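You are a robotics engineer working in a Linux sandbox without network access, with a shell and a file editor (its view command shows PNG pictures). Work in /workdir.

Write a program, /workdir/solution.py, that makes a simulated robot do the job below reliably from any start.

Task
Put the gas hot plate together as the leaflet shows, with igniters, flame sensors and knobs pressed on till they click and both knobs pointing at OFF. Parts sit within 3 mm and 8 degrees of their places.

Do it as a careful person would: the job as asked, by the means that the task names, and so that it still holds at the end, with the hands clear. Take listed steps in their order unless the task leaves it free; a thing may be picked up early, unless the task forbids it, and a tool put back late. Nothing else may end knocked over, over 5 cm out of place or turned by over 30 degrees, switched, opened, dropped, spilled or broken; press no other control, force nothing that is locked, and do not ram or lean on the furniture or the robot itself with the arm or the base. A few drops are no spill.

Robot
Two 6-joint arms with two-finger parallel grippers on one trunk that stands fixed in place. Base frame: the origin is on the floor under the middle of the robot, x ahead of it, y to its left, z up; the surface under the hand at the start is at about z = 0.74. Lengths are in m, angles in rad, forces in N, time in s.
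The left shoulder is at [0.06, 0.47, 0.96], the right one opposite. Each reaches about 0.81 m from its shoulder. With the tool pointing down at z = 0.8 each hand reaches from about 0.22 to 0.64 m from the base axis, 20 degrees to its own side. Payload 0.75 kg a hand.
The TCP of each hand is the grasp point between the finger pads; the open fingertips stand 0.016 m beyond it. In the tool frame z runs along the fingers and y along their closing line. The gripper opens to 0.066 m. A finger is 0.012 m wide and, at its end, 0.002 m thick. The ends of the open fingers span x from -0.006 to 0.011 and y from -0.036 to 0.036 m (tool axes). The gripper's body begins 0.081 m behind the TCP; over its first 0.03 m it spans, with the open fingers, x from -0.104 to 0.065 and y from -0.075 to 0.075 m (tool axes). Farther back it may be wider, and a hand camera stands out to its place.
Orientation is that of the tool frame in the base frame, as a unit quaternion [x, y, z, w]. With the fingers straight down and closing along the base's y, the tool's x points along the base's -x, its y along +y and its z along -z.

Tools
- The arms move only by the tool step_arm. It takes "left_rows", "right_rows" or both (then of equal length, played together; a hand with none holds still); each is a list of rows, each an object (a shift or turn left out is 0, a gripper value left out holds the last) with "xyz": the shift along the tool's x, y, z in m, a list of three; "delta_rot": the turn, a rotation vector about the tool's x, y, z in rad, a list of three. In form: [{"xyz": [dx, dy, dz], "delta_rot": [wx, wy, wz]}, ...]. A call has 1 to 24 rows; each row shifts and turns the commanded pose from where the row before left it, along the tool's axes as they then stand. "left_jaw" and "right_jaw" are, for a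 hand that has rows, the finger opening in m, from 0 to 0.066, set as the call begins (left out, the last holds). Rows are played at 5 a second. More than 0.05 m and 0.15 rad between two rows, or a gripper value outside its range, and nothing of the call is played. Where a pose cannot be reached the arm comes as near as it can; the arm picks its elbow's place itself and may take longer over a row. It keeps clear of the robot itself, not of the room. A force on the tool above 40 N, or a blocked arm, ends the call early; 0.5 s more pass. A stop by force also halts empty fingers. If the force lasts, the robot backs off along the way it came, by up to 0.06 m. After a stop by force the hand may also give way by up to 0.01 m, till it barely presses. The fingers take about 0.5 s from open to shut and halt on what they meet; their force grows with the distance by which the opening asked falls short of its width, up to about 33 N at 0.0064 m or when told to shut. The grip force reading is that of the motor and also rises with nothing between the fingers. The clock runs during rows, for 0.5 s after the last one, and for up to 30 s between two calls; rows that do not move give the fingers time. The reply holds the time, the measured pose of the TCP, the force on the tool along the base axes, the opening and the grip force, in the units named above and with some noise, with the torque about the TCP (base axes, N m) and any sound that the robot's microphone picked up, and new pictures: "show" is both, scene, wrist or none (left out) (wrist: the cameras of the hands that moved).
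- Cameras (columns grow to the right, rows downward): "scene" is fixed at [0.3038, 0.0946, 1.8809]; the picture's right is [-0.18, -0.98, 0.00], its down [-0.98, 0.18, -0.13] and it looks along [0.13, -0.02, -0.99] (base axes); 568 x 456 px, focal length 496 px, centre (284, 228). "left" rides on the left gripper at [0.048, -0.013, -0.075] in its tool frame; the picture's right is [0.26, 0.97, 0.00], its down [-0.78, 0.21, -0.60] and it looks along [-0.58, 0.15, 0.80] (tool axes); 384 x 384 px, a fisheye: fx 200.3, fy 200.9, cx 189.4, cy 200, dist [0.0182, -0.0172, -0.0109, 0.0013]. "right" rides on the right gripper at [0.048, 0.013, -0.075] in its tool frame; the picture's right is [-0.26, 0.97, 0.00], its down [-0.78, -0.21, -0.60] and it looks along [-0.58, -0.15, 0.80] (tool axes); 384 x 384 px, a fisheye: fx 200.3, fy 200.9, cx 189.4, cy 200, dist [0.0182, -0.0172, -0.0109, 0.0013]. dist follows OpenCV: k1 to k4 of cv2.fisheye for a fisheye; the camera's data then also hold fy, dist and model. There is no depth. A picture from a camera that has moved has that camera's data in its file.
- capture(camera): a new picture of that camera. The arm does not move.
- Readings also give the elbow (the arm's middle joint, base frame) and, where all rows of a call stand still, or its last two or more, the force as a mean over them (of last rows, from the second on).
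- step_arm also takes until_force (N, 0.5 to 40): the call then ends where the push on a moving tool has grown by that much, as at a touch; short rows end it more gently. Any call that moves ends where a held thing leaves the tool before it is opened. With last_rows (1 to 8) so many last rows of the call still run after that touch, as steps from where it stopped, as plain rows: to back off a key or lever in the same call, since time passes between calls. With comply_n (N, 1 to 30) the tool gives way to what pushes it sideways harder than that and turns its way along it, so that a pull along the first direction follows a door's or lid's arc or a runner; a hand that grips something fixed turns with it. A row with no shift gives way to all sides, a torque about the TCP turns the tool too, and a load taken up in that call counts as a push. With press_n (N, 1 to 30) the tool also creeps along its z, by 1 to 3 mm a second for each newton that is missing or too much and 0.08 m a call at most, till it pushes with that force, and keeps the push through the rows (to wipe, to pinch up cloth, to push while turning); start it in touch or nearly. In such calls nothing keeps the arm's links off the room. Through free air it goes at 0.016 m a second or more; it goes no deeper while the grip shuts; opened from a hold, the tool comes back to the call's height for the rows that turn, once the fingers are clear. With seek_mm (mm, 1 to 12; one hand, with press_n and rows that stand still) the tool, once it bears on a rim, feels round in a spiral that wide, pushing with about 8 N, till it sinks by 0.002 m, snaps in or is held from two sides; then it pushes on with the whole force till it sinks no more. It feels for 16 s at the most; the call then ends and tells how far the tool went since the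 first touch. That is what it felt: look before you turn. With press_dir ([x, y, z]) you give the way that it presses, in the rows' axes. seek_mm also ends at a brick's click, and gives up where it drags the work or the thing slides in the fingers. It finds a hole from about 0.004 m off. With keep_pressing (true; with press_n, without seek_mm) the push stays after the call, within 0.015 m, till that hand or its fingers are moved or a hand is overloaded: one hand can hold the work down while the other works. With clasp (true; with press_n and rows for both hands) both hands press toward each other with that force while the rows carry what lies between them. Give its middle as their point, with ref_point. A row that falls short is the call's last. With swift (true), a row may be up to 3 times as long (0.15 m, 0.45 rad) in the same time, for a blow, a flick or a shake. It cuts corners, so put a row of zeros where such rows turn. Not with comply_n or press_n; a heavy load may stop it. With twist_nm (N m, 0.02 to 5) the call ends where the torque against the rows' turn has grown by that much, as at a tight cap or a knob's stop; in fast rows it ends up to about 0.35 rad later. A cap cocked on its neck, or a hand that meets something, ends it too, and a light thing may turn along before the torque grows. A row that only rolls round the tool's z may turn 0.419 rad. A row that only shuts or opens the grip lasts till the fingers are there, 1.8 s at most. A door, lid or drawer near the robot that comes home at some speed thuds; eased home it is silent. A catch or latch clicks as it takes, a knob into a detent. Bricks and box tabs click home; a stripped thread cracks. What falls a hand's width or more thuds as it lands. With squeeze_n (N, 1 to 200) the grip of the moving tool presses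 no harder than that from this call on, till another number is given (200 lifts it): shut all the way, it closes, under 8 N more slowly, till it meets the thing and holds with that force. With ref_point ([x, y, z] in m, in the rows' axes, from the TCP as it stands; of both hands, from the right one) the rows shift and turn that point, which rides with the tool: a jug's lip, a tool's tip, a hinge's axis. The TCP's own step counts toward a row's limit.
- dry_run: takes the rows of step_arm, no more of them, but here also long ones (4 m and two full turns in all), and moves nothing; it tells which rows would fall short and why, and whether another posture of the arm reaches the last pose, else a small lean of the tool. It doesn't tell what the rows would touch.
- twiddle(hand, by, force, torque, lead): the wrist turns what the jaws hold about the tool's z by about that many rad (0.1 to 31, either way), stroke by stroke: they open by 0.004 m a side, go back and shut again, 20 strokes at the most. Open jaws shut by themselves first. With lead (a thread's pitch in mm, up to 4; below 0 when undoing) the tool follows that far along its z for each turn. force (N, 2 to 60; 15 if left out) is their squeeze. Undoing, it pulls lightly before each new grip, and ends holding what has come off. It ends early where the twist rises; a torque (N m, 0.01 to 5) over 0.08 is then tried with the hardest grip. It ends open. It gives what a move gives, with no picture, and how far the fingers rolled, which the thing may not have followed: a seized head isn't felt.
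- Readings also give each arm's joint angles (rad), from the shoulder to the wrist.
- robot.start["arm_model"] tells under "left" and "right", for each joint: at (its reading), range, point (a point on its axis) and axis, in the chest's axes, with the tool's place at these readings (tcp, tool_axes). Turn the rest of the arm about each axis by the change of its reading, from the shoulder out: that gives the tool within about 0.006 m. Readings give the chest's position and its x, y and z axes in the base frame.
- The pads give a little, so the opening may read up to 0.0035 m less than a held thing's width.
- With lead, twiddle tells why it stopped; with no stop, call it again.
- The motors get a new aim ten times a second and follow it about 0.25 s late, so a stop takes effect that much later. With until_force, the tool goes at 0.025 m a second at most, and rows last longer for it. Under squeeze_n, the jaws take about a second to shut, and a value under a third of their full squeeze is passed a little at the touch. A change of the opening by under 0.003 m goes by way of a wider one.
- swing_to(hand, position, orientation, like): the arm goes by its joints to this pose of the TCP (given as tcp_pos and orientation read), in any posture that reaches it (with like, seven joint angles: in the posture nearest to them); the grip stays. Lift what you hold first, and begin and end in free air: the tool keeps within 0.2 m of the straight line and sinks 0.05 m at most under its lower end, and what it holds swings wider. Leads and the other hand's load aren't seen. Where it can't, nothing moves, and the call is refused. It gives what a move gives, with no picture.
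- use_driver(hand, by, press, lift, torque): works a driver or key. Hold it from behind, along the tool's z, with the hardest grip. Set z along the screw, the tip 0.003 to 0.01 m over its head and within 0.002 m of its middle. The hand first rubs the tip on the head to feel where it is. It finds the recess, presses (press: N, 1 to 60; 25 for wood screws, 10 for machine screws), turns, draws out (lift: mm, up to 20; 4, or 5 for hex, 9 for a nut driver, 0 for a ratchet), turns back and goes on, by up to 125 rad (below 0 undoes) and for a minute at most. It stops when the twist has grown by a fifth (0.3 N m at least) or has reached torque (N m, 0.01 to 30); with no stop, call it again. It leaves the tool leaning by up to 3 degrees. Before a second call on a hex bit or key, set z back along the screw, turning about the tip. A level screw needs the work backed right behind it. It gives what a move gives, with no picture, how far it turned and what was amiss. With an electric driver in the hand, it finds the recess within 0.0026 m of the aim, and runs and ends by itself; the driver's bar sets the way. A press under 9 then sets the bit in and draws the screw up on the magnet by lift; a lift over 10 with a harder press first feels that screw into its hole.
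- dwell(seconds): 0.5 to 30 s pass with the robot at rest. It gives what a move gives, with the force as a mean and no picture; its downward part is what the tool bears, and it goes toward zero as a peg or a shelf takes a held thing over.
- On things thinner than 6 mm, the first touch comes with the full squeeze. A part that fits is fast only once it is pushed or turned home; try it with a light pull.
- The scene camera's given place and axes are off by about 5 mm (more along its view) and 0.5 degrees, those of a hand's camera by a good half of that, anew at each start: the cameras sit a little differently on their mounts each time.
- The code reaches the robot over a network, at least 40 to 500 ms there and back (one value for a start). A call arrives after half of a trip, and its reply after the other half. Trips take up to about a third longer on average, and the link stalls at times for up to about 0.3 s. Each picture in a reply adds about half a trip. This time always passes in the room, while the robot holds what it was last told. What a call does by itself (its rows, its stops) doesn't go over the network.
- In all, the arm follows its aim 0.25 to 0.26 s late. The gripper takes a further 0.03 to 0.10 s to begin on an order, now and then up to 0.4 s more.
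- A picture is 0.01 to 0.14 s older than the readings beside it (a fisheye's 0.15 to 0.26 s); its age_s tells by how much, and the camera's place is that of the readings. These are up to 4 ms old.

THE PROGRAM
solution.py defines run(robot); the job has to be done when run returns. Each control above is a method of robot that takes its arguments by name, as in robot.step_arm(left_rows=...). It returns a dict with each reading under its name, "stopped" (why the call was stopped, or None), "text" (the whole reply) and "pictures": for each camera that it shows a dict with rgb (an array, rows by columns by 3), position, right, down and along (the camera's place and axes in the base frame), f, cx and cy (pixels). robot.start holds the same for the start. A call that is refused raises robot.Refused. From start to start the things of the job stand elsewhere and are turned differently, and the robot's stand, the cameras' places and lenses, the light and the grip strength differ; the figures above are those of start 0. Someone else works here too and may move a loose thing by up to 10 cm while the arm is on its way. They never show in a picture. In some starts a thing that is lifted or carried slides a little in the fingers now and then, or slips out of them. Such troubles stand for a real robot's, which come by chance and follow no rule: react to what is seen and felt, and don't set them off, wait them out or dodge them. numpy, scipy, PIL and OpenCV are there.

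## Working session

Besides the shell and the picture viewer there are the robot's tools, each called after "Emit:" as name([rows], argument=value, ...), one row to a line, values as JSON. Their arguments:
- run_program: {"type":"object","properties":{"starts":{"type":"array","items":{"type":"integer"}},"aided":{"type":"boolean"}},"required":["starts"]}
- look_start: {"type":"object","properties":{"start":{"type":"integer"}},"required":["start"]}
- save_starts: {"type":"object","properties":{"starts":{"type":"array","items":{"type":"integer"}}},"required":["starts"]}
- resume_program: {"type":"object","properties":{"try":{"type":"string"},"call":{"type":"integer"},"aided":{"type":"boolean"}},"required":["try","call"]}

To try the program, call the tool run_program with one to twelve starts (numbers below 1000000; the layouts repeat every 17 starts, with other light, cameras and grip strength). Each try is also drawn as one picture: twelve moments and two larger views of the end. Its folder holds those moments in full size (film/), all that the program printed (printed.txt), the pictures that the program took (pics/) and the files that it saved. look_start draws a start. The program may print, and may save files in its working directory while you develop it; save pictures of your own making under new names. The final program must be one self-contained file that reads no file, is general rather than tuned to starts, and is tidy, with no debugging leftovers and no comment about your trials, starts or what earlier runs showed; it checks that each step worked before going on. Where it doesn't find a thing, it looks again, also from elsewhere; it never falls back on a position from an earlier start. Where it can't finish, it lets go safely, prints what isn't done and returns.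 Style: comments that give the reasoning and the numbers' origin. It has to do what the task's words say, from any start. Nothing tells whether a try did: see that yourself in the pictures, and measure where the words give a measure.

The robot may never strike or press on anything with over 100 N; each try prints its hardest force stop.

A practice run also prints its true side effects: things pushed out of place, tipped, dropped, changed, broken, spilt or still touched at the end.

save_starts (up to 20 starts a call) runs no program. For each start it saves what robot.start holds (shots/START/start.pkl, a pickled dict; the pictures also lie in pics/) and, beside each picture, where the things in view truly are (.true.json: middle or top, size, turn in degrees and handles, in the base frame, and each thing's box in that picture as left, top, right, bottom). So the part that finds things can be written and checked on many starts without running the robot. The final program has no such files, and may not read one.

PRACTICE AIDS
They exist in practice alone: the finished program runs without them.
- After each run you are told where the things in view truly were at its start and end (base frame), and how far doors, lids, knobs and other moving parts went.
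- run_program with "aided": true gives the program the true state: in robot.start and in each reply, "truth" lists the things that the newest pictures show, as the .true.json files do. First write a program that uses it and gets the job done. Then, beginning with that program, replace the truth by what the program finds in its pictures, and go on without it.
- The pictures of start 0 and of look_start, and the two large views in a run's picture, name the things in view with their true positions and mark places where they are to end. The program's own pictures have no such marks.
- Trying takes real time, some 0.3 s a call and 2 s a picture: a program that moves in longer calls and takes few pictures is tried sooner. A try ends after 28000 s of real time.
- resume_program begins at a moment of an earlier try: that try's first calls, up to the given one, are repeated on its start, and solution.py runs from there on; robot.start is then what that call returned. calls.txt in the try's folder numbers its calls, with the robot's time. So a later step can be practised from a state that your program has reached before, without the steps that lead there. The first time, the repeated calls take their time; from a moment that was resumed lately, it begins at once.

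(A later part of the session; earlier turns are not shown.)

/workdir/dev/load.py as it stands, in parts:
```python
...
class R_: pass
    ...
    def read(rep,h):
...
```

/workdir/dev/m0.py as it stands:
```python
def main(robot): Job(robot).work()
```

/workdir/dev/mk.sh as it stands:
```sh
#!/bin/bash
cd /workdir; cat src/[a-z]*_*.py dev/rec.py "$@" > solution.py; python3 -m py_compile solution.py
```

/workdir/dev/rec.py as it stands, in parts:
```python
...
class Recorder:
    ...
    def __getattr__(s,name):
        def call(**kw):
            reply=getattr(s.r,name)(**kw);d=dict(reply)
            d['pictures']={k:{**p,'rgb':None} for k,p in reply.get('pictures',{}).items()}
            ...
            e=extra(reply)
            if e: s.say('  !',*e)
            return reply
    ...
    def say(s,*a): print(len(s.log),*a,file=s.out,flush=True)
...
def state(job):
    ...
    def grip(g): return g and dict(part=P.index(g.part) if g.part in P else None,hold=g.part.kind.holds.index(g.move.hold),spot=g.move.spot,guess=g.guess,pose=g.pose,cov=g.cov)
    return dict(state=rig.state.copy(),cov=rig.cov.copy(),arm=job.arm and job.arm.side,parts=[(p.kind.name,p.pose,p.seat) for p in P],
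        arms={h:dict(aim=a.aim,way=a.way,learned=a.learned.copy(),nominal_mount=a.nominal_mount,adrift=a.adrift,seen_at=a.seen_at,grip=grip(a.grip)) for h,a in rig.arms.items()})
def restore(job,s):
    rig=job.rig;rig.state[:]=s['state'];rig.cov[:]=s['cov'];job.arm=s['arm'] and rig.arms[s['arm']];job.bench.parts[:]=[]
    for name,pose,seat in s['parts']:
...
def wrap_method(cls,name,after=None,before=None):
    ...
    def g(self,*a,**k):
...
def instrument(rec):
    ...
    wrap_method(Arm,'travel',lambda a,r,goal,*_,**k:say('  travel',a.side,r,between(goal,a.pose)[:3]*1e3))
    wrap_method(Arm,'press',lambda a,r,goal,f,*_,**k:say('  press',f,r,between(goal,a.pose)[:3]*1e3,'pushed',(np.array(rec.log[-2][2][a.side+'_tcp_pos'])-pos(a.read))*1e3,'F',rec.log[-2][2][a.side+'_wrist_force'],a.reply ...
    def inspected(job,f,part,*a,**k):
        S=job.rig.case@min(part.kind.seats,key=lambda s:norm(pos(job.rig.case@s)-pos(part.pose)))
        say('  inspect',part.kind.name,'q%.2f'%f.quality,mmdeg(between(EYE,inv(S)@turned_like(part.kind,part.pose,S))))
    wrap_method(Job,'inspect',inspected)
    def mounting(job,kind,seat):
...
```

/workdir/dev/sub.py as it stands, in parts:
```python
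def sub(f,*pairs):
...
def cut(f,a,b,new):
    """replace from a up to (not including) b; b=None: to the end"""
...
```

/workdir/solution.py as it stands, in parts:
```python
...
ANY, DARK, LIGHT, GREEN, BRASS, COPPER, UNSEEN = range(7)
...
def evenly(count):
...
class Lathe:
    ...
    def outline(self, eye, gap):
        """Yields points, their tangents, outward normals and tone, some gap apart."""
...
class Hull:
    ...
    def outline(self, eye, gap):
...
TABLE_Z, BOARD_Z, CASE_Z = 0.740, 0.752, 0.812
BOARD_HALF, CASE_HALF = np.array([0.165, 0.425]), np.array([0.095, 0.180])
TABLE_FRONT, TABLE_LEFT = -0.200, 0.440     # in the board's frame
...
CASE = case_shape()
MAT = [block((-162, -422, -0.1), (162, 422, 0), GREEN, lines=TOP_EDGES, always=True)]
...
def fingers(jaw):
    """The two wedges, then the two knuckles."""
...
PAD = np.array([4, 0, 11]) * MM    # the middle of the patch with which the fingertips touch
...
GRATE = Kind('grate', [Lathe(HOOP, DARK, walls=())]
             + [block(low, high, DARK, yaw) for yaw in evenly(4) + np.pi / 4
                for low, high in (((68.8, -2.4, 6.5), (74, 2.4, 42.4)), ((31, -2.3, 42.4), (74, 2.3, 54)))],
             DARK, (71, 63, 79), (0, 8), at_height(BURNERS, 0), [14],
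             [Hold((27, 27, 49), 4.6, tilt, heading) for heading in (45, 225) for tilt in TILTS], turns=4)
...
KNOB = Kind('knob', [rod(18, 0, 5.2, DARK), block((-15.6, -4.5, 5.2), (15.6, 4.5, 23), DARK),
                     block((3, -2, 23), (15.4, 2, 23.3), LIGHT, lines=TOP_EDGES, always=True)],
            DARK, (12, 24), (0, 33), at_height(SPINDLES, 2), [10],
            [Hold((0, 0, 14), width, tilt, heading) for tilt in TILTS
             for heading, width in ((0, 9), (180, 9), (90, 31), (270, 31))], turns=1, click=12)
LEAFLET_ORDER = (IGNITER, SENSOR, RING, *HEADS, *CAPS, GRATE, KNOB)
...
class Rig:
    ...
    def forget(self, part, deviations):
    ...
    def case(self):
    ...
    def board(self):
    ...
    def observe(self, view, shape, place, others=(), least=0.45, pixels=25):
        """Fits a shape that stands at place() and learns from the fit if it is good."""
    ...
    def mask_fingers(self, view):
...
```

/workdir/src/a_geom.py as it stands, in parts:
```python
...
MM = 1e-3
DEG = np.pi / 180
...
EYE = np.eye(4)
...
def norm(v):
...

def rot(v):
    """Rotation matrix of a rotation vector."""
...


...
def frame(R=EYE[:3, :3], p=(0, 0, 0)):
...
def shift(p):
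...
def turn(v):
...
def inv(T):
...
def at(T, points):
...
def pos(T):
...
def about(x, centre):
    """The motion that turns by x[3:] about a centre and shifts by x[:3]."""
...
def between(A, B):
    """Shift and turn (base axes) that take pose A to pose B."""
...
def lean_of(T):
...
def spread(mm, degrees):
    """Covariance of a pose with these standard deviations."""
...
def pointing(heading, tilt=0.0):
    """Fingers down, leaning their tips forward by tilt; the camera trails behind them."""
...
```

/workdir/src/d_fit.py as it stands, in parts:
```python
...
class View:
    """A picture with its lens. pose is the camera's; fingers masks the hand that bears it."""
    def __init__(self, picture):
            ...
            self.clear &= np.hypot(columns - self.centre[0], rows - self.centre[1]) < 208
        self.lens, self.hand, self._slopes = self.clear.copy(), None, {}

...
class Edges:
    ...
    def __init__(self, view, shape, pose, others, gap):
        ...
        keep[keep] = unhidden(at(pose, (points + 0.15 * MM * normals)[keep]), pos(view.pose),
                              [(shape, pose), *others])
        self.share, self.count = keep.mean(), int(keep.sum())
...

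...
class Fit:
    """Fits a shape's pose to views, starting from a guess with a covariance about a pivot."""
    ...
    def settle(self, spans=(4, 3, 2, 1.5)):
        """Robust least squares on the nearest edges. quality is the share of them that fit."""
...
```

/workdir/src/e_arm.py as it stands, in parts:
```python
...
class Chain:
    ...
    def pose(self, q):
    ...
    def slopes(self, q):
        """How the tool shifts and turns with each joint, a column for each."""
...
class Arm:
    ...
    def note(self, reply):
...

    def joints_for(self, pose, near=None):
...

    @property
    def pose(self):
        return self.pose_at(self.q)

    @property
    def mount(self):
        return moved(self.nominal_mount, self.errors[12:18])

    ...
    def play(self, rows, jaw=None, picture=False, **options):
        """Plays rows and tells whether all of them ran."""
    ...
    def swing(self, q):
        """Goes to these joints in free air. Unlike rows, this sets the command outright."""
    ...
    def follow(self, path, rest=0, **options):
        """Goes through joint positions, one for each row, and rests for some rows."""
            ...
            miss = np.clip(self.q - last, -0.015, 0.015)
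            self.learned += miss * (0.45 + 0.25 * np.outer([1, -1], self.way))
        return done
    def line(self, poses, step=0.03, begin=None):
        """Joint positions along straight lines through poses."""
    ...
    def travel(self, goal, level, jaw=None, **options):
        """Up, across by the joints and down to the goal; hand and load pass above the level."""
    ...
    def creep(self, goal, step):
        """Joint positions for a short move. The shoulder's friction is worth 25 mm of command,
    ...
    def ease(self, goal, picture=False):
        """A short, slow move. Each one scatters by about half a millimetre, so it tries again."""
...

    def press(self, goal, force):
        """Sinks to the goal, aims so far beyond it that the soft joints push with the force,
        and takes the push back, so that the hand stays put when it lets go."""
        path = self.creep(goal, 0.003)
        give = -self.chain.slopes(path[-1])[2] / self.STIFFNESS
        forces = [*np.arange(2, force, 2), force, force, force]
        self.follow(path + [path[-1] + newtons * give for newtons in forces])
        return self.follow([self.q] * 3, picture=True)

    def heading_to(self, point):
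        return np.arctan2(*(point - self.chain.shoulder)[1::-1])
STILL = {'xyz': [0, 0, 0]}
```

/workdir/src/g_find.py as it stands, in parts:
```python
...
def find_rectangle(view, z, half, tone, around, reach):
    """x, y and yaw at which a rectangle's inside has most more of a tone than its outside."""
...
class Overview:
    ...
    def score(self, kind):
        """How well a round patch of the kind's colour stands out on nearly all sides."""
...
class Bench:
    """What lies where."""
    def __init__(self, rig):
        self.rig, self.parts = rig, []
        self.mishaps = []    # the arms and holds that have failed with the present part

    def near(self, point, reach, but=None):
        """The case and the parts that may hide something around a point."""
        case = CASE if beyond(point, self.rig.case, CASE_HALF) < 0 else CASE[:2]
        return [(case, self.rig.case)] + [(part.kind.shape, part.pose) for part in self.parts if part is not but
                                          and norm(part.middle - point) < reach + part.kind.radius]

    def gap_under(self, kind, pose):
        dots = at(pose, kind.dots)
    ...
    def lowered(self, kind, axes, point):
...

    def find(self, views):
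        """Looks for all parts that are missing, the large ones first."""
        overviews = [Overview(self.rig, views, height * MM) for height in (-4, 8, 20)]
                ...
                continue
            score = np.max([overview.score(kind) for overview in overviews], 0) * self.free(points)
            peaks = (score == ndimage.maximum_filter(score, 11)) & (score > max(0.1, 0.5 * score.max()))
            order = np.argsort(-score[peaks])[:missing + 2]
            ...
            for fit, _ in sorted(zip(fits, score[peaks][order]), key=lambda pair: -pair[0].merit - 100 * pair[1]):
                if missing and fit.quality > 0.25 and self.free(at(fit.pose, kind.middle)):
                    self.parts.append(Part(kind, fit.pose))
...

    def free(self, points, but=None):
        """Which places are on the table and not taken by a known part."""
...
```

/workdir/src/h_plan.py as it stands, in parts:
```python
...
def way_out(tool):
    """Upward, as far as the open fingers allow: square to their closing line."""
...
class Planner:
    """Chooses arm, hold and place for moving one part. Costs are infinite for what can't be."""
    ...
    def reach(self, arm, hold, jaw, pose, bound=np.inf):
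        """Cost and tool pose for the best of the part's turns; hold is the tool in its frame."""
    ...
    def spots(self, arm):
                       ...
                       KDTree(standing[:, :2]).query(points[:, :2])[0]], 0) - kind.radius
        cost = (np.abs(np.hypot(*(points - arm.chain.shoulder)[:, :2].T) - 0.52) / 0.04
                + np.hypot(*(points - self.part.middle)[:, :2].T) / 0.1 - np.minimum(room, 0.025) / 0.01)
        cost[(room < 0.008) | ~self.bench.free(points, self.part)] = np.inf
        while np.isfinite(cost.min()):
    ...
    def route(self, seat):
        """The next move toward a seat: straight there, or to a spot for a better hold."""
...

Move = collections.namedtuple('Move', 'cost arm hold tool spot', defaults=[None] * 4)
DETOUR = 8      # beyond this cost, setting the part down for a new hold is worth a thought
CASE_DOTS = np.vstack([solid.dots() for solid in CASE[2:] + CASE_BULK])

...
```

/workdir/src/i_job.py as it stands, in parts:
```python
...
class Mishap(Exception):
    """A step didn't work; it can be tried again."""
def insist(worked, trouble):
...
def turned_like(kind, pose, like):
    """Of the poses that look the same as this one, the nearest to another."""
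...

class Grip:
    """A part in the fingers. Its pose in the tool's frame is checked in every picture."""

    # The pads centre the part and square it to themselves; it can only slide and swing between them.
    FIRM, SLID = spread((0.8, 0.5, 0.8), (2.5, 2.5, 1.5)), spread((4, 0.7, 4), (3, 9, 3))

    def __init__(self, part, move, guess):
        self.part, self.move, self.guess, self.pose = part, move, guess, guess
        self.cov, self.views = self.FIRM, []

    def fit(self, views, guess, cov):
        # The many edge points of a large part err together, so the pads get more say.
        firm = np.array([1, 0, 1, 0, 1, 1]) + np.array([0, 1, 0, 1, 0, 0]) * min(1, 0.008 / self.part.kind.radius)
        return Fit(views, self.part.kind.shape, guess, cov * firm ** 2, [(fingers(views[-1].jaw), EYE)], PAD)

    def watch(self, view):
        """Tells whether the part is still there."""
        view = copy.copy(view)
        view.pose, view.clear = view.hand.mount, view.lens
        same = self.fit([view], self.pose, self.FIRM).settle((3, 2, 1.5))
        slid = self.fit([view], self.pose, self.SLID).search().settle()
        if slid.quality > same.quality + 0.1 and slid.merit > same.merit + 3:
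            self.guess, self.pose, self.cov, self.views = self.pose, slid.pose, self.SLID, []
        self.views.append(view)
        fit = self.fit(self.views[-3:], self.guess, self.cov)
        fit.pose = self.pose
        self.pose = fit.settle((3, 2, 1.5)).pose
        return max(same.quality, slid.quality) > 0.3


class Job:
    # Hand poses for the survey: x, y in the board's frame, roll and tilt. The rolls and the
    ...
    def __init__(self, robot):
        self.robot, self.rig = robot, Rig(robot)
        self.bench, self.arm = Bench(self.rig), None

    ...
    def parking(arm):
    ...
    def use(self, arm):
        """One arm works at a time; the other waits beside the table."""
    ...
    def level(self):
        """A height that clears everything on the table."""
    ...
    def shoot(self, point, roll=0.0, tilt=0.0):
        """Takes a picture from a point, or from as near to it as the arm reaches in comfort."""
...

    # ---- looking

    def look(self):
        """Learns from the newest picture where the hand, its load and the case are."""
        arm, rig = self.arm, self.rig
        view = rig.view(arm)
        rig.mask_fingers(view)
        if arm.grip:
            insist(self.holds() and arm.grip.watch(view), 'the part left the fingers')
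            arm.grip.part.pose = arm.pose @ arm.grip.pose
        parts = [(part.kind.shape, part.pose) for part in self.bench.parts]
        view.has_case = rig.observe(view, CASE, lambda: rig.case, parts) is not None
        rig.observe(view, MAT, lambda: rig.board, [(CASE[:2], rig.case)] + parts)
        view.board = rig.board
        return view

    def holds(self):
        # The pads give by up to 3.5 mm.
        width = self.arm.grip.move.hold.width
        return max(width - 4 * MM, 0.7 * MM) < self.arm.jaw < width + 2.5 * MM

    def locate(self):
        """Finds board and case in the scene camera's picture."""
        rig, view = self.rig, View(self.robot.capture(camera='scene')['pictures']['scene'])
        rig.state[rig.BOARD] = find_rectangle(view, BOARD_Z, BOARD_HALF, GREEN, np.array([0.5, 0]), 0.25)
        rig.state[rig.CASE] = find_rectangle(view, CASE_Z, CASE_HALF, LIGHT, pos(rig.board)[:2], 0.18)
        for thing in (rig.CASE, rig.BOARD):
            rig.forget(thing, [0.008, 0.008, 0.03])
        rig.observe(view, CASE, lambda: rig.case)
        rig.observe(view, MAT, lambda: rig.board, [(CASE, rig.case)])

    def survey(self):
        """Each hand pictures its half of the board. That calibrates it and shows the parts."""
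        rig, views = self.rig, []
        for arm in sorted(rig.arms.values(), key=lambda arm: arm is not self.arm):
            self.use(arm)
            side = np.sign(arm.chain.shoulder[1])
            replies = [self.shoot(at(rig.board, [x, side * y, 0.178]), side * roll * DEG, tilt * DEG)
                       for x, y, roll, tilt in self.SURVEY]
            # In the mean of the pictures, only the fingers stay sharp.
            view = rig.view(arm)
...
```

View /tmp/p.png

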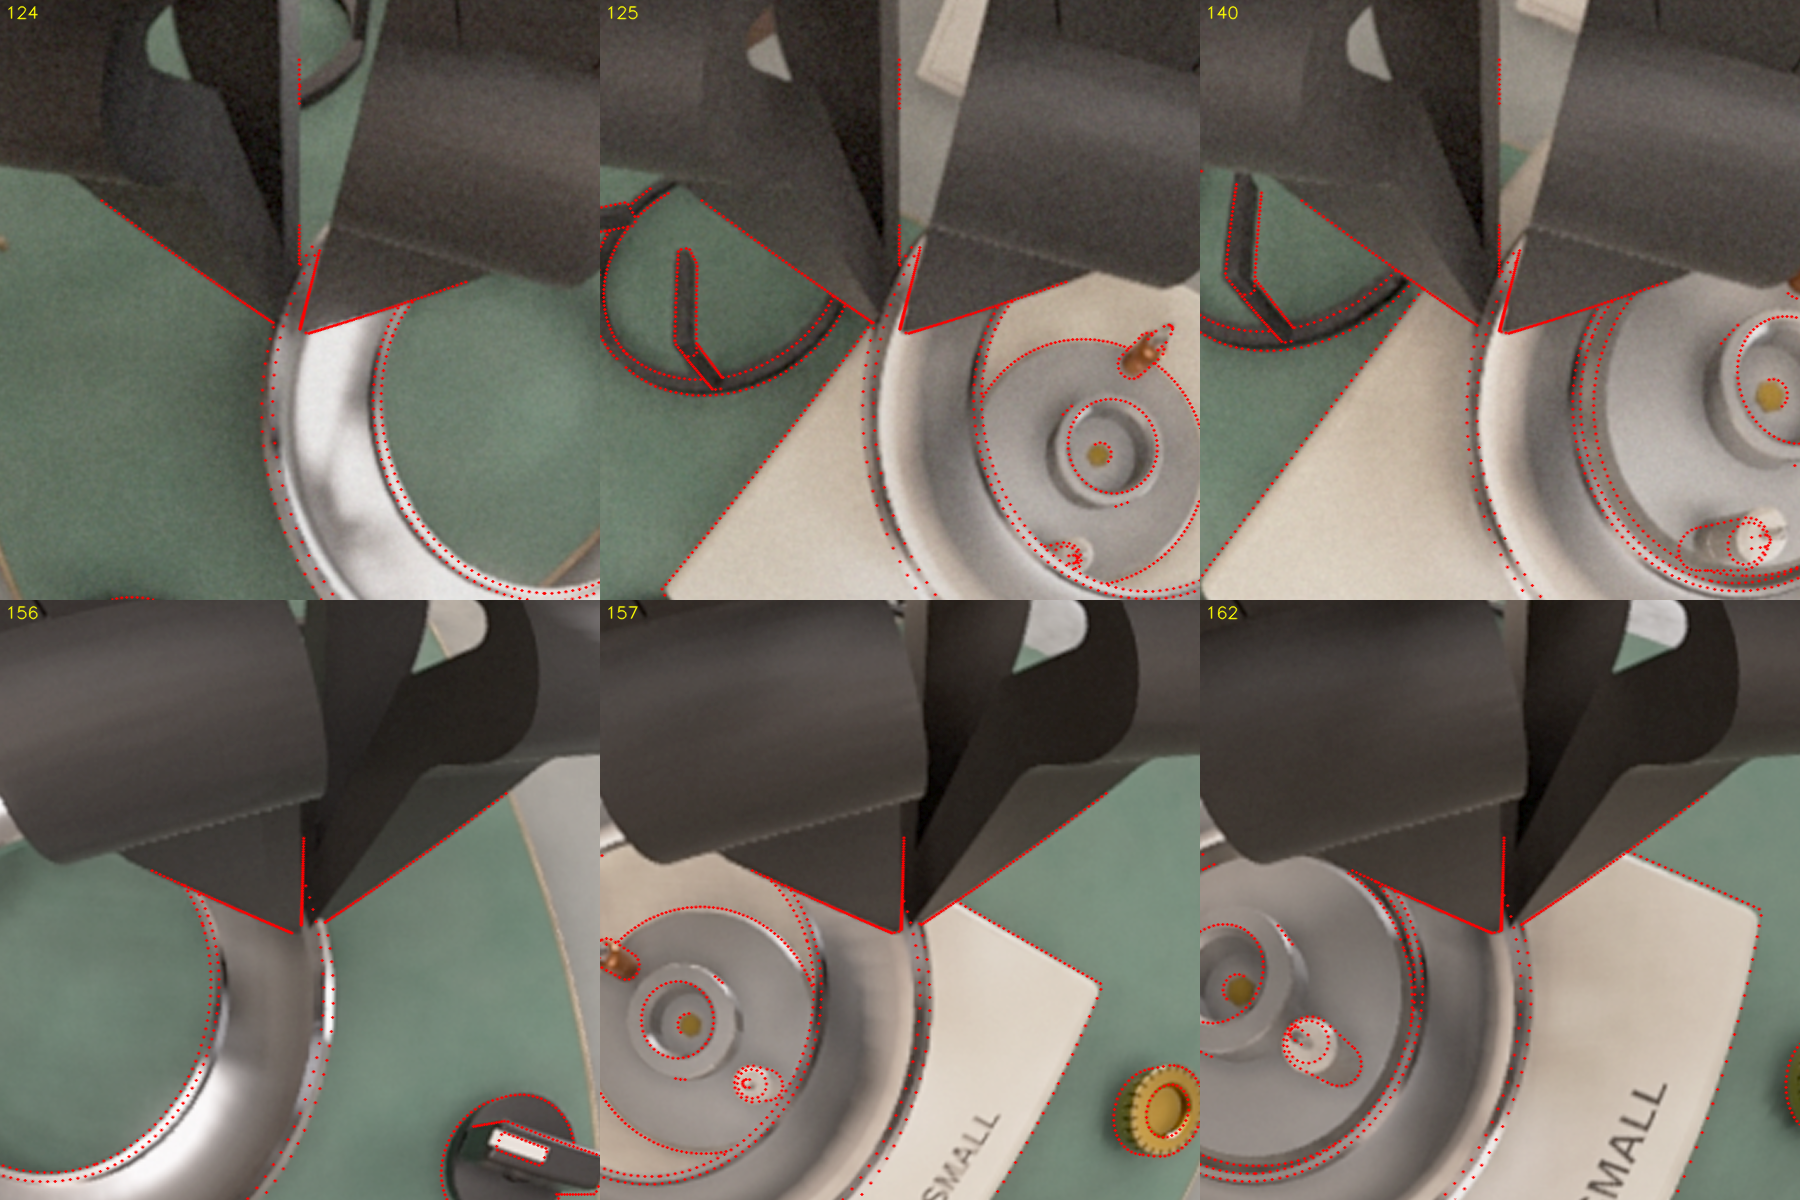

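```bash
cd /workdir; cat > /tmp/e.py <<'E'
exec(open('/workdir/dev/sub.py').read())
sub('src/e_arm.py',("""    def heading_to(self""",'''    def seek(self, force):
        """Feels round for the hole that lies below and pushes the part home."""
        self.play([STILL] * 2, press_n=force, press_dir=(-self.read[2, :3]).tolist(), seek_mm=4)
        self.aim, self.adrift = self.read, True

    def withdraw(self, distance, **options):
        """Goes straight up with a load, else out along the open fingers."""
        way = Z if self.grip else way_out(self.pose)
        return self.follow(self.line([shift(way * distance) @ self.pose], 0.007), rest=2, **options)

    def heading_to(self'''),
("""    def press(self, goal, force):
        \"\"\"Sinks to the goal, aims so far beyond it that the soft joints push with the force,
        and takes the push back, so that the hand stays put when it lets go.\"\"\"
        path = self.creep(goal, 0.003)
        give = -self.chain.slopes(path[-1])[2] / self.STIFFNESS
        forces = [*np.arange(2, force, 2), force, force, force]
        self.follow(path + [path[-1] + newtons * give for newtons in forces])
        return self.follow([self.q] * 3, picture=True)
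""","""    def land(self, goal):
        \"\"\"Sinks to the goal, aims so far beyond it that the soft joints push with 2 N, and
        takes the push back, so that the hand stays put when it lets go.\"\"\"
        path = self.creep(goal, 0.003)
        self.follow(path + [path[-1] - 2 * self.chain.slopes(path[-1])[2] / self.STIFFNESS] * 3)
        return self.follow([self.q] * 2)
"""),
("""            self.learned += miss * (0.45 + 0.25 * np.outer([1, -1], self.way))""",
"""            self.learned = (self.learned + miss * (0.45 + 0.25 * np.outer([1, -1], self.way))).clip(-0.025, 0.025)"""))
sub('src/d_fit.py',("self.lens, self.hand, self._slopes = self.clear.copy(), None, {}","self.lens, self.hand, self.blinds, self._slopes = self.clear.copy(), None, [], {}"),
("[(shape, pose), *others])","[(shape, pose), *others, *view.blinds])"))
sub('src/g_find.py',
("""        self.mishaps = []    # the arms and holds that have failed with the present part""",
"""        self.mishaps = []      # the arms and holds that have failed with the present part
        self.dismissed = []    # the parts that weren't where they were thought to be

    def loose(self, kind):
        return [part for part in self.parts if part.kind is kind and part.seat is None]

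    def dismiss(self, part):
        self.parts.remove(part)
        self.dismissed.append(part)"""),
("""    def find(self, views):
        \"\"\"Looks for all parts that are missing, the large ones first.\"\"\"""",
"""    def find(self, views, around=None):
        \"\"\"Looks for all parts that are missing, the large ones first; if given, around a point.\"\"\""""),
("""            score = np.max([overview.score(kind) for overview in overviews], 0) * self.free(points)
""","""            score = np.max([overview.score(kind) for overview in overviews], 0) * self.free(points, kind)
            if around is not None:
                score *= apart(points, around) < 0.13
            for part in self.dismissed:
                score[apart(points, part.middle) < 0.01] *= 0.6 if part.kind is kind else 1
"""),("self.free(at(fit.pose, kind.middle))","self.free(at(fit.pose, kind.middle), kind)"))
cut('src/g_find.py',"    def free(self",None,'''    def free(self, points, kind=None, but=None):
        """Which places are on the table and not taken by a known part. Once something has gone
        astray, it may lie on or in another part, and only what looks like its kind is left out."""
        x, y, _ = np.moveaxis(at(inv(self.rig.board), points), -1, 0)
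        free = (x > TABLE_FRONT) & (y < TABLE_LEFT)
        for part in self.parts:
            alike = kind is None or part.kind is kind or part.kind.tone == kind.tone and part.kind is not GRATE
            if part is not but and (alike or not self.dismissed):
                free &= apart(points, part.middle) > part.kind.radius
        return free
''')
sub('src/a_geom.py',("def rot(v):",'''def apart(points, point):
    """Distances as seen from above."""
    return np.linalg.norm((points - point)[..., :2], axis=-1)


def rot(v):'''))
sub('src/h_plan.py',("self.bench.free(points, self.part)","self.bench.free(points, but=self.part)"),
("np.hypot(*(points - arm.chain.shoulder)[:, :2].T)","apart(points, arm.chain.shoulder)"),("np.hypot(*(points - self.part.middle)[:, :2].T)","apart(points, self.part.middle)"),
("""

Move = collections""",'''
    def landing(self, arm, seat):
        """Where a held part is to go, and the tool's pose there. If it sits too badly in the
        fingers for its place, that is a free spot: upright if possible, else as it hangs."""
        grip, kind = arm.grip, self.part.kind
        if grip.failures < 3:
            place = self.rig.case @ seat if grip.move.spot is None else grip.move.spot
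            tool = self.reach(arm, inv(grip.pose), grip.move.hold.jaw, place)[1]
            if tool is not None:
                return grip.move.spot, tool
        spots = list(itertools.islice(self.spots(arm), 40))
        hanging = pointing(arm.heading_to(self.part.middle), 15 * DEG) @ grip.pose[:3, :3]
        for spot in spots + [self.bench.lowered(kind, hanging, pos(spot)) for spot in spots]:
            tool = self.reach(arm, inv(grip.pose), grip.move.hold.jaw, spot)[1]
            if tool is not None:
                return spot, tool
        return None, None


Move = collections'''))
cut('src/i_job.py',"class Grip:","class Job:",'''class Grip:
    """A part in the fingers. Its pose in the tool's frame is checked in every picture."""

    # The pads centre the part and square it to themselves; it can only slide and swing between them.
    FIRM, SLID = spread((0.8, 0.5, 0.8), (2.5, 2.5, 3)), spread((4, 0.7, 4), (3, 9, 3))

    def __init__(self, part, move, guess):
        self.part, self.move, self.guess, self.pose = part, move, guess, guess
        self.cov, self.views, self.failures = self.FIRM, [], 0

    def fit(self, views, guess, cov):
        # The many edge points of a large part err together, so the pads get more say.
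        firm = min(1, 0.008 / self.part.kind.radius) ** 2
        return Fit(views, self.part.kind.shape, guess, cov * [1, firm, 1, firm, 1, 1], pivot=PAD)

    def watch(self, view, case):
        """Follows the part; case is the case's pose in the tool's frame."""
        view = copy.copy(view)
        view.pose, view.clear, view.blinds = view.hand.mount, view.lens, [(fingers(view.jaw), EYE), (CASE, case)]
        same = self.fit([view], self.pose, self.FIRM).settle((3, 2, 1.5))
        slid = self.fit([view], self.pose, self.SLID).search().settle()
        # Where contrast is poor, a wrong pose can fit up to about half of the outline.
        if slid.quality > max(same.quality + 0.15, 0.5) and slid.merit > same.merit + 3:
            self.guess, self.pose, self.cov, self.views = self.pose, slid.pose, self.SLID, []
        self.views.append(view)
        fit = self.fit(self.views[-3:], self.guess, self.cov)
        fit.pose = self.pose
        self.pose = fit.settle((3, 2, 1.5)).pose


''')
cut('src/i_job.py',"    # ---- looking",None,'''    # ---- looking

    def look(self):
        """Learns from the newest picture where the hand, its load and the case are."""
        arm, rig = self.arm, self.rig
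        view = rig.view(arm)
        rig.mask_fingers(view)
        if arm.grip:
            insist(arm.holds, 'it left the fingers')
            arm.grip.watch(view, inv(arm.pose) @ rig.case)
            arm.grip.part.pose = arm.pose @ arm.grip.pose
        parts = [(part.kind.shape, part.pose) for part in self.bench.parts]
        view.has_case = rig.observe(view, CASE, lambda: rig.case, parts) is not None
        rig.observe(view, MAT, lambda: rig.board, [(CASE[:2], rig.case)] + parts)
        view.board = rig.board
        self.bench.follow_case()
        return view

    def overlook(self):
        """Finds board and case in the scene camera's picture, with both hands out of the way."""
        self.use(None)
        rig, view = self.rig, View(self.robot.capture(camera='scene')['pictures']['scene'])
        rig.state[rig.BOARD] = find_rectangle(view, BOARD_Z, BOARD_HALF, GREEN, np.array([0.5, 0]), 0.25)
        rig.state[rig.CASE] = find_rectangle(view, CASE_Z, CASE_HALF, LIGHT, pos(rig.board)[:2], 0.18)
        for thing in (rig.CASE, rig.BOARD):
            rig.forget(thing, [0.008, 0.008, 0.03])
        rig.observe(view, CASE, lambda: rig.case)
        rig.observe(view, MAT, lambda: rig.board, [(CASE, rig.case)])
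        self.bench.follow_case()
        view.board = rig.board
        return view

    def survey(self):
        """Each hand pictures its half of the board. That calibrates it and shows the parts.
        A repeated survey looks from other places."""
        rig, views = self.rig, [self.overlook()]
        aside = rot(Z * 2.4 * self.surveys) @ X * 0.035 * (self.surveys > 0)
        for arm in rig.arms.values():
            self.use(arm)
            side = np.sign(arm.chain.shoulder[1])
            replies = [self.shoot(at(rig.board, [x, side * y, 0.178]) + aside, side * roll * DEG, tilt * DEG)
                       for x, y, roll, tilt in self.SURVEY]
            # In the mean of the pictures, only the fingers stay sharp.
            view = rig.view(arm)
            view.rgb = np.mean([reply['pictures'][arm.side]['rgb'] for reply in replies], 0)
            rig.observe(view, fingers(view.jaw)[:2], lambda: arm.pose)
            for reply in replies:
                arm.note(reply)
                views.append(self.look())
        for view in views:
            view.pose = rig.board @ inv(view.board) @ view.pose
        self.surveys += 1
        self.bench.parts = [part for part in self.bench.parts if part.seat is not None]
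        self.bench.find(views)

    def search(self, point):
        """Looks round the place where a part was last known."""
        views = []
        for angle in evenly(3):
            way = rot(Z * (self.arm.heading_to(point) + angle)) @ X
            self.shoot(np.r_[point[:2], BOARD_Z + 0.178] - 0.06 * way, 0.4 * np.sin(angle))
            views.append(self.look())
        self.bench.find(views, point)

    def judge(self, part, seat, views):
        """Fits a part near its seat. Tells whether it is there, and within 2.3 mm and 5 degrees:
        the task's 3 mm and 8 degrees, less what the fit may err."""
        kind, place = part.kind, self.rig.case @ seat
        others = self.bench.near(part.middle, kind.radius + 0.03, part)
        flat = max((Fit(views, kind.shape, place @ turn(Z * yaw), spread((2.5, 2.5, 0.4), (0.5, 0.5, 4)), others)
                    .search().settle() for yaw in ((0, np.pi) if kind is KNOB else (0,))), key=lambda fit: fit.merit)
        free = Fit(views, kind.shape, part.pose, spread(4, 7), others, part.middle).search().settle()
        fit = free if free.quality > flat.quality + 0.15 else flat
        part.pose = fit.pose
        miss = between(place, turned_like(kind, fit.pose, place))
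        return fit.quality > 0.3, norm(miss[:3]) < 2.3 * MM and norm(miss[3:]) < 5 * DEG

    # ---- taking and placing

    def pick(self, part, seat):
        """Looks at the part from above, then from close by, and pinches it."""
        kind, bench, views = part.kind, self.bench, []
        for _ in range(4):
            move = Planner(bench, part).route(seat)
            self.expect(part, move.arm, 'no hold reaches it')
            arm, before = self.use(move.arm), part.pose
            hover = shift(way_out(move.tool) * 0.045) @ move.tool
            insist(arm.travel(hover, self.level(), move.hold.jaw, rest=2, picture=True), 'the way was blocked')
            views.append(self.look())
            fit = bench.spot(kind, views, part.middle, part)
            self.expect(part, fit.quality > 0.45, 'it is not where it was')
            part.pose = turned_like(kind, fit.pose, before)
            change = between(before, part.pose)
            if norm(change[:3]) < 8 * MM and norm(change[3:]) < 8 * DEG:
                break
        else:
            raise Mishap('its pose stays unclear')
        bench.mishaps.append((arm, move.hold))
        hold = inv(before) @ move.tool
        insist(arm.ease(shift(way_out(move.tool) * 0.016) @ part.pose @ hold, True), 'the hand was stopped')
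        views.append(self.look())
        cov = spread((2, 2, 1), (0.5, 0.5, 3)) if lean_of(part.pose) < 3 * DEG else spread(2, 4)
        others = bench.near(part.middle, kind.radius + 0.03, part)
        fit = Fit(views[-2:], kind.shape, part.pose, cov, others, part.middle).search().settle()
        insist(fit.quality > 0.4, 'it has moved')
        part.pose = fit.pose
        arm.ease(part.pose @ hold)
        miss = between(EYE, shift(-PAD) @ inv(arm.pose) @ part.pose @ hold @ shift(PAD))
        insist(norm(miss[:3]) < 4 * MM, 'the fingers met something')
        arm.play([STILL] * 3, 0)
        # The pads give by up to 3.5 mm.
        if not (arm.holds and -4 * MM < arm.jaw - move.hold.width < 2.5 * MM):
            arm.play([STILL] * 3, move.hold.jaw)
            raise Mishap('the fingers missed it')
        bench.mishaps.pop()
        arm.grip = Grip(part, move, about(miss * [1, 0, 1, 0, 1, 0], PAD) @ inv(move.hold.pose))
        insist(arm.withdraw(0.025, picture=True), 'the lift was stopped')
        self.look()

    def expect(self, part, worked, trouble):
        """Where this fails, the part has to be found anew."""
        if not worked:
            self.bench.dismiss(part)
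            self.last_known = part.middle
            raise Mishap(trouble)

    def put(self, seat):
        """Lines the held part up over its place by sight, lowers it and lets go."""
        arm, grip = self.arm, self.arm.grip
        part, kind = grip.part, grip.part.kind
        spot, tool = Planner(self.bench, part).landing(arm, seat)
        insist(tool is not None, 'there is no place for it')

        def place():
            return self.rig.case @ seat if spot is None else spot

        def goal(rise):
            return shift(Z * rise) @ place() @ chosen @ inv(grip.pose)

        def miss():
            return pos(arm.pose @ grip.pose) - pos(place())

        chosen, rises = inv(place()) @ tool @ grip.pose, kind.rises if spot is None else [5 * MM]
        insist(arm.travel(goal(rises[0] + 0.02), self.level(), rest=2, picture=True), 'the way was cut short')
        if not self.look().has_case and spot is None and grip.failures:
            self.overlook()
            self.use(arm)
            grip.failures -= 1
            raise Mishap('the case is not where it was')
        grip.failures += 1
        for rise in rises:
            for _ in range(3):
                insist(arm.ease(goal(rise + 0.003), True), 'the hand was stopped')
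                self.look()
                if norm(miss()[:2]) < 1.2 * MM:
                    break
        arm.clicked = False
        insist(arm.land(goal(0)), 'the hand was stopped')
        if spot is None and kind.click:
            for force in (10, 18):
                if not arm.clicked and miss()[2] < (4 * MM if force > 10 else np.inf):
                    arm.seek(force)
            insist(arm.clicked, 'it did not click')
        elif spot is None:
            if miss()[2] > 3 * MM and kind.radius < 0.04:
                arm.seek(6)
            insist(miss()[2] < 4 * MM, 'it caught on a rim')
        part.pose = arm.pose @ grip.pose
        self.release()
        view = self.look()
        if spot is None:
            there, right = self.judge(part, seat, [view])
            self.expect(part, there, 'it did not stay')
            insist(right and arm.clicked >= kind.click, 'it does not sit right')
            part.seat = seat

    def release(self):
        arm = self.arm
        jaw, arm.grip = arm.grip.move.hold.jaw, None
        arm.play([STILL] * 3, jaw)
        arm.withdraw(0.035, picture=True)

    def recover(self):
        """Gets clear after a mishap, and notes where a lost part must have fallen."""
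        arm = self.arm
        if arm:
            arm.learned[:] = 0
            if arm.grip and not arm.holds:
                self.bench.parts.remove(arm.grip.part)
                self.last_known, arm.grip = at(arm.pose @ arm.grip.pose, arm.grip.part.kind.middle), None
            arm.withdraw(0.03)

    def advance(self, kind, seat):
        """Takes the next step toward having a part on its seat."""
        point, self.last_known = self.last_known, None
        if self.arm and self.arm.grip:
            self.put(seat)
        elif point is not None:
            self.search(point)
        elif not self.bench.loose(kind):
            self.survey()
        else:
            self.pick(max(self.bench.loose(kind), key=lambda part: at(inv(self.rig.case), part.middle)[1] * seat[1, 3]), seat)

    def mount(self, kind, seat):
        self.bench.mishaps = []
        for _ in range(24):
            if any(part.seat is seat for part in self.bench.parts):
                return
            try:
                self.advance(kind, seat)
            except Mishap as trouble:
                print(f'{kind.name}: {trouble}')
                self.recover()
        raise Mishap(f'the {kind.name} is not on')

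    def work(self):
        for arm in self.rig.arms.values():
            arm.swing(arm.joints_for(self.parking(arm)))
        try:
            for kind in LEAFLET_ORDER:
                for seat in kind.seats:
                    self.mount(kind, seat)
        except Mishap as trouble:
            print(trouble)
        self.use(None)
''')
sub('src/i_job.py',("        self.bench, self.arm = Bench(self.rig), None","        self.bench, self.arm, self.surveys = Bench(self.rig), None, 0\n        self.last_known = None    # the place of a part that has just gone missing"))
sub('src/e_arm.py',("""    @property
    def mount(self):""","""    @property
    def holds(self):
        \"\"\"Whether the shut fingers have anything between them; the ring's wall reads 1.8 mm.\"\"\"
        return self.jaw > 0.8 * MM

    @property
    def mount(self):"""))
sub('src/g_find.py',("    def near(self","""    def follow_case(self):
        for part in self.parts:
            if part.seat is not None:
                part.pose = self.rig.case @ part.seat

    def near(self"""))
sub('dev/rec.py',("""    wrap_method(Arm,'press',lambda a,r,goal,f,*_,**k:say('  press',f,r,between(goal,a.pose)[:3]*1e3,'pushed',(np.array(rec.log[-2][2][a.side+'_tcp_pos'])-pos(a.read))*1e3,'F',rec.log[-2][2][a.side+'_wrist_force'],a.reply[a.side+'_wrist_force']))""",
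"""    def missed(a): g=a.grip;return g and min((pos(a.pose@g.pose)-pos(rec.job.rig.case@s) for s in g.part.kind.seats),key=norm)*1e3
    wrap_method(Job,'__init__',lambda j,*a:setattr(rec,'job',j))
    wrap_method(Arm,'land',lambda a,r,goal,*_,**k:say('  land',r,between(goal,a.pose)[:3]*1e3))
    wrap_method(Arm,'seek',lambda a,r,f:say('  seek',f,missed(a)))
    for m in ('survey','search','overlook'): wrap_method(Job,m,None,lambda j,*a,m=m:say(m.upper(),*a))
    F=[]
    wrap_method(Fit,'settle',lambda f,r,*a,**k:(F.append(f),len(F)>5 and F.pop(0)))"""),
("""    def inspected(job,f,part,*a,**k):""","""    def inspected(job,f,part,*a,**k):
        f=(f,' '.join('%.2f'%x.quality for x in F[-3 if part.kind is KNOB else -2:]))"""),
("""say('  inspect',part.kind.name,'q%.2f'%f.quality,""","""say('  judge',part.kind.name,*f,"""),("wrap_method(Job,'inspect',inspected)","wrap_method(Job,'judge',inspected)"),
("s.say('  !',*e)","s.say('  !',*[x[:110] for x in e])"),
("return dict(state=rig.state.copy(),","return dict(surveys=job.surveys,state=rig.state.copy(),"),("rig=job.rig;rig.state[:]=s['state'];","rig=job.rig;job.surveys=s.get('surveys',1);rig.state[:]=s['state'];"))
E
python3 /tmp/e.py; dev/mk.sh dev/m0.py; python3 -m pyflakes solution.py 2>&1 | head; grep -h "gripper_width" -r runs/00[0-3]*/printed.txt | head -3
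```

```text
python3.13: No module named pyflakes
['stopped', 'text', 'clock', 'left_tcp_pos', 'left_orientation', 'left_wrist_force', 'left_ft_torque', 'left_gripper_width', 'left_grip_force', 'left_joint angles', 'left_elbow', 'right_tcp_pos', 'right_orientation', 'right_wrist_force', 'right_ft_torque', 'right_gripper_width', 'right_grip_force', 'right_joint angles', 'right_elbow', 'chest position', 'chest axes', 'truth', 'pictures', 'arm_model']
left_gripper_width: 0.066
right_gripper_width: 0.066
```

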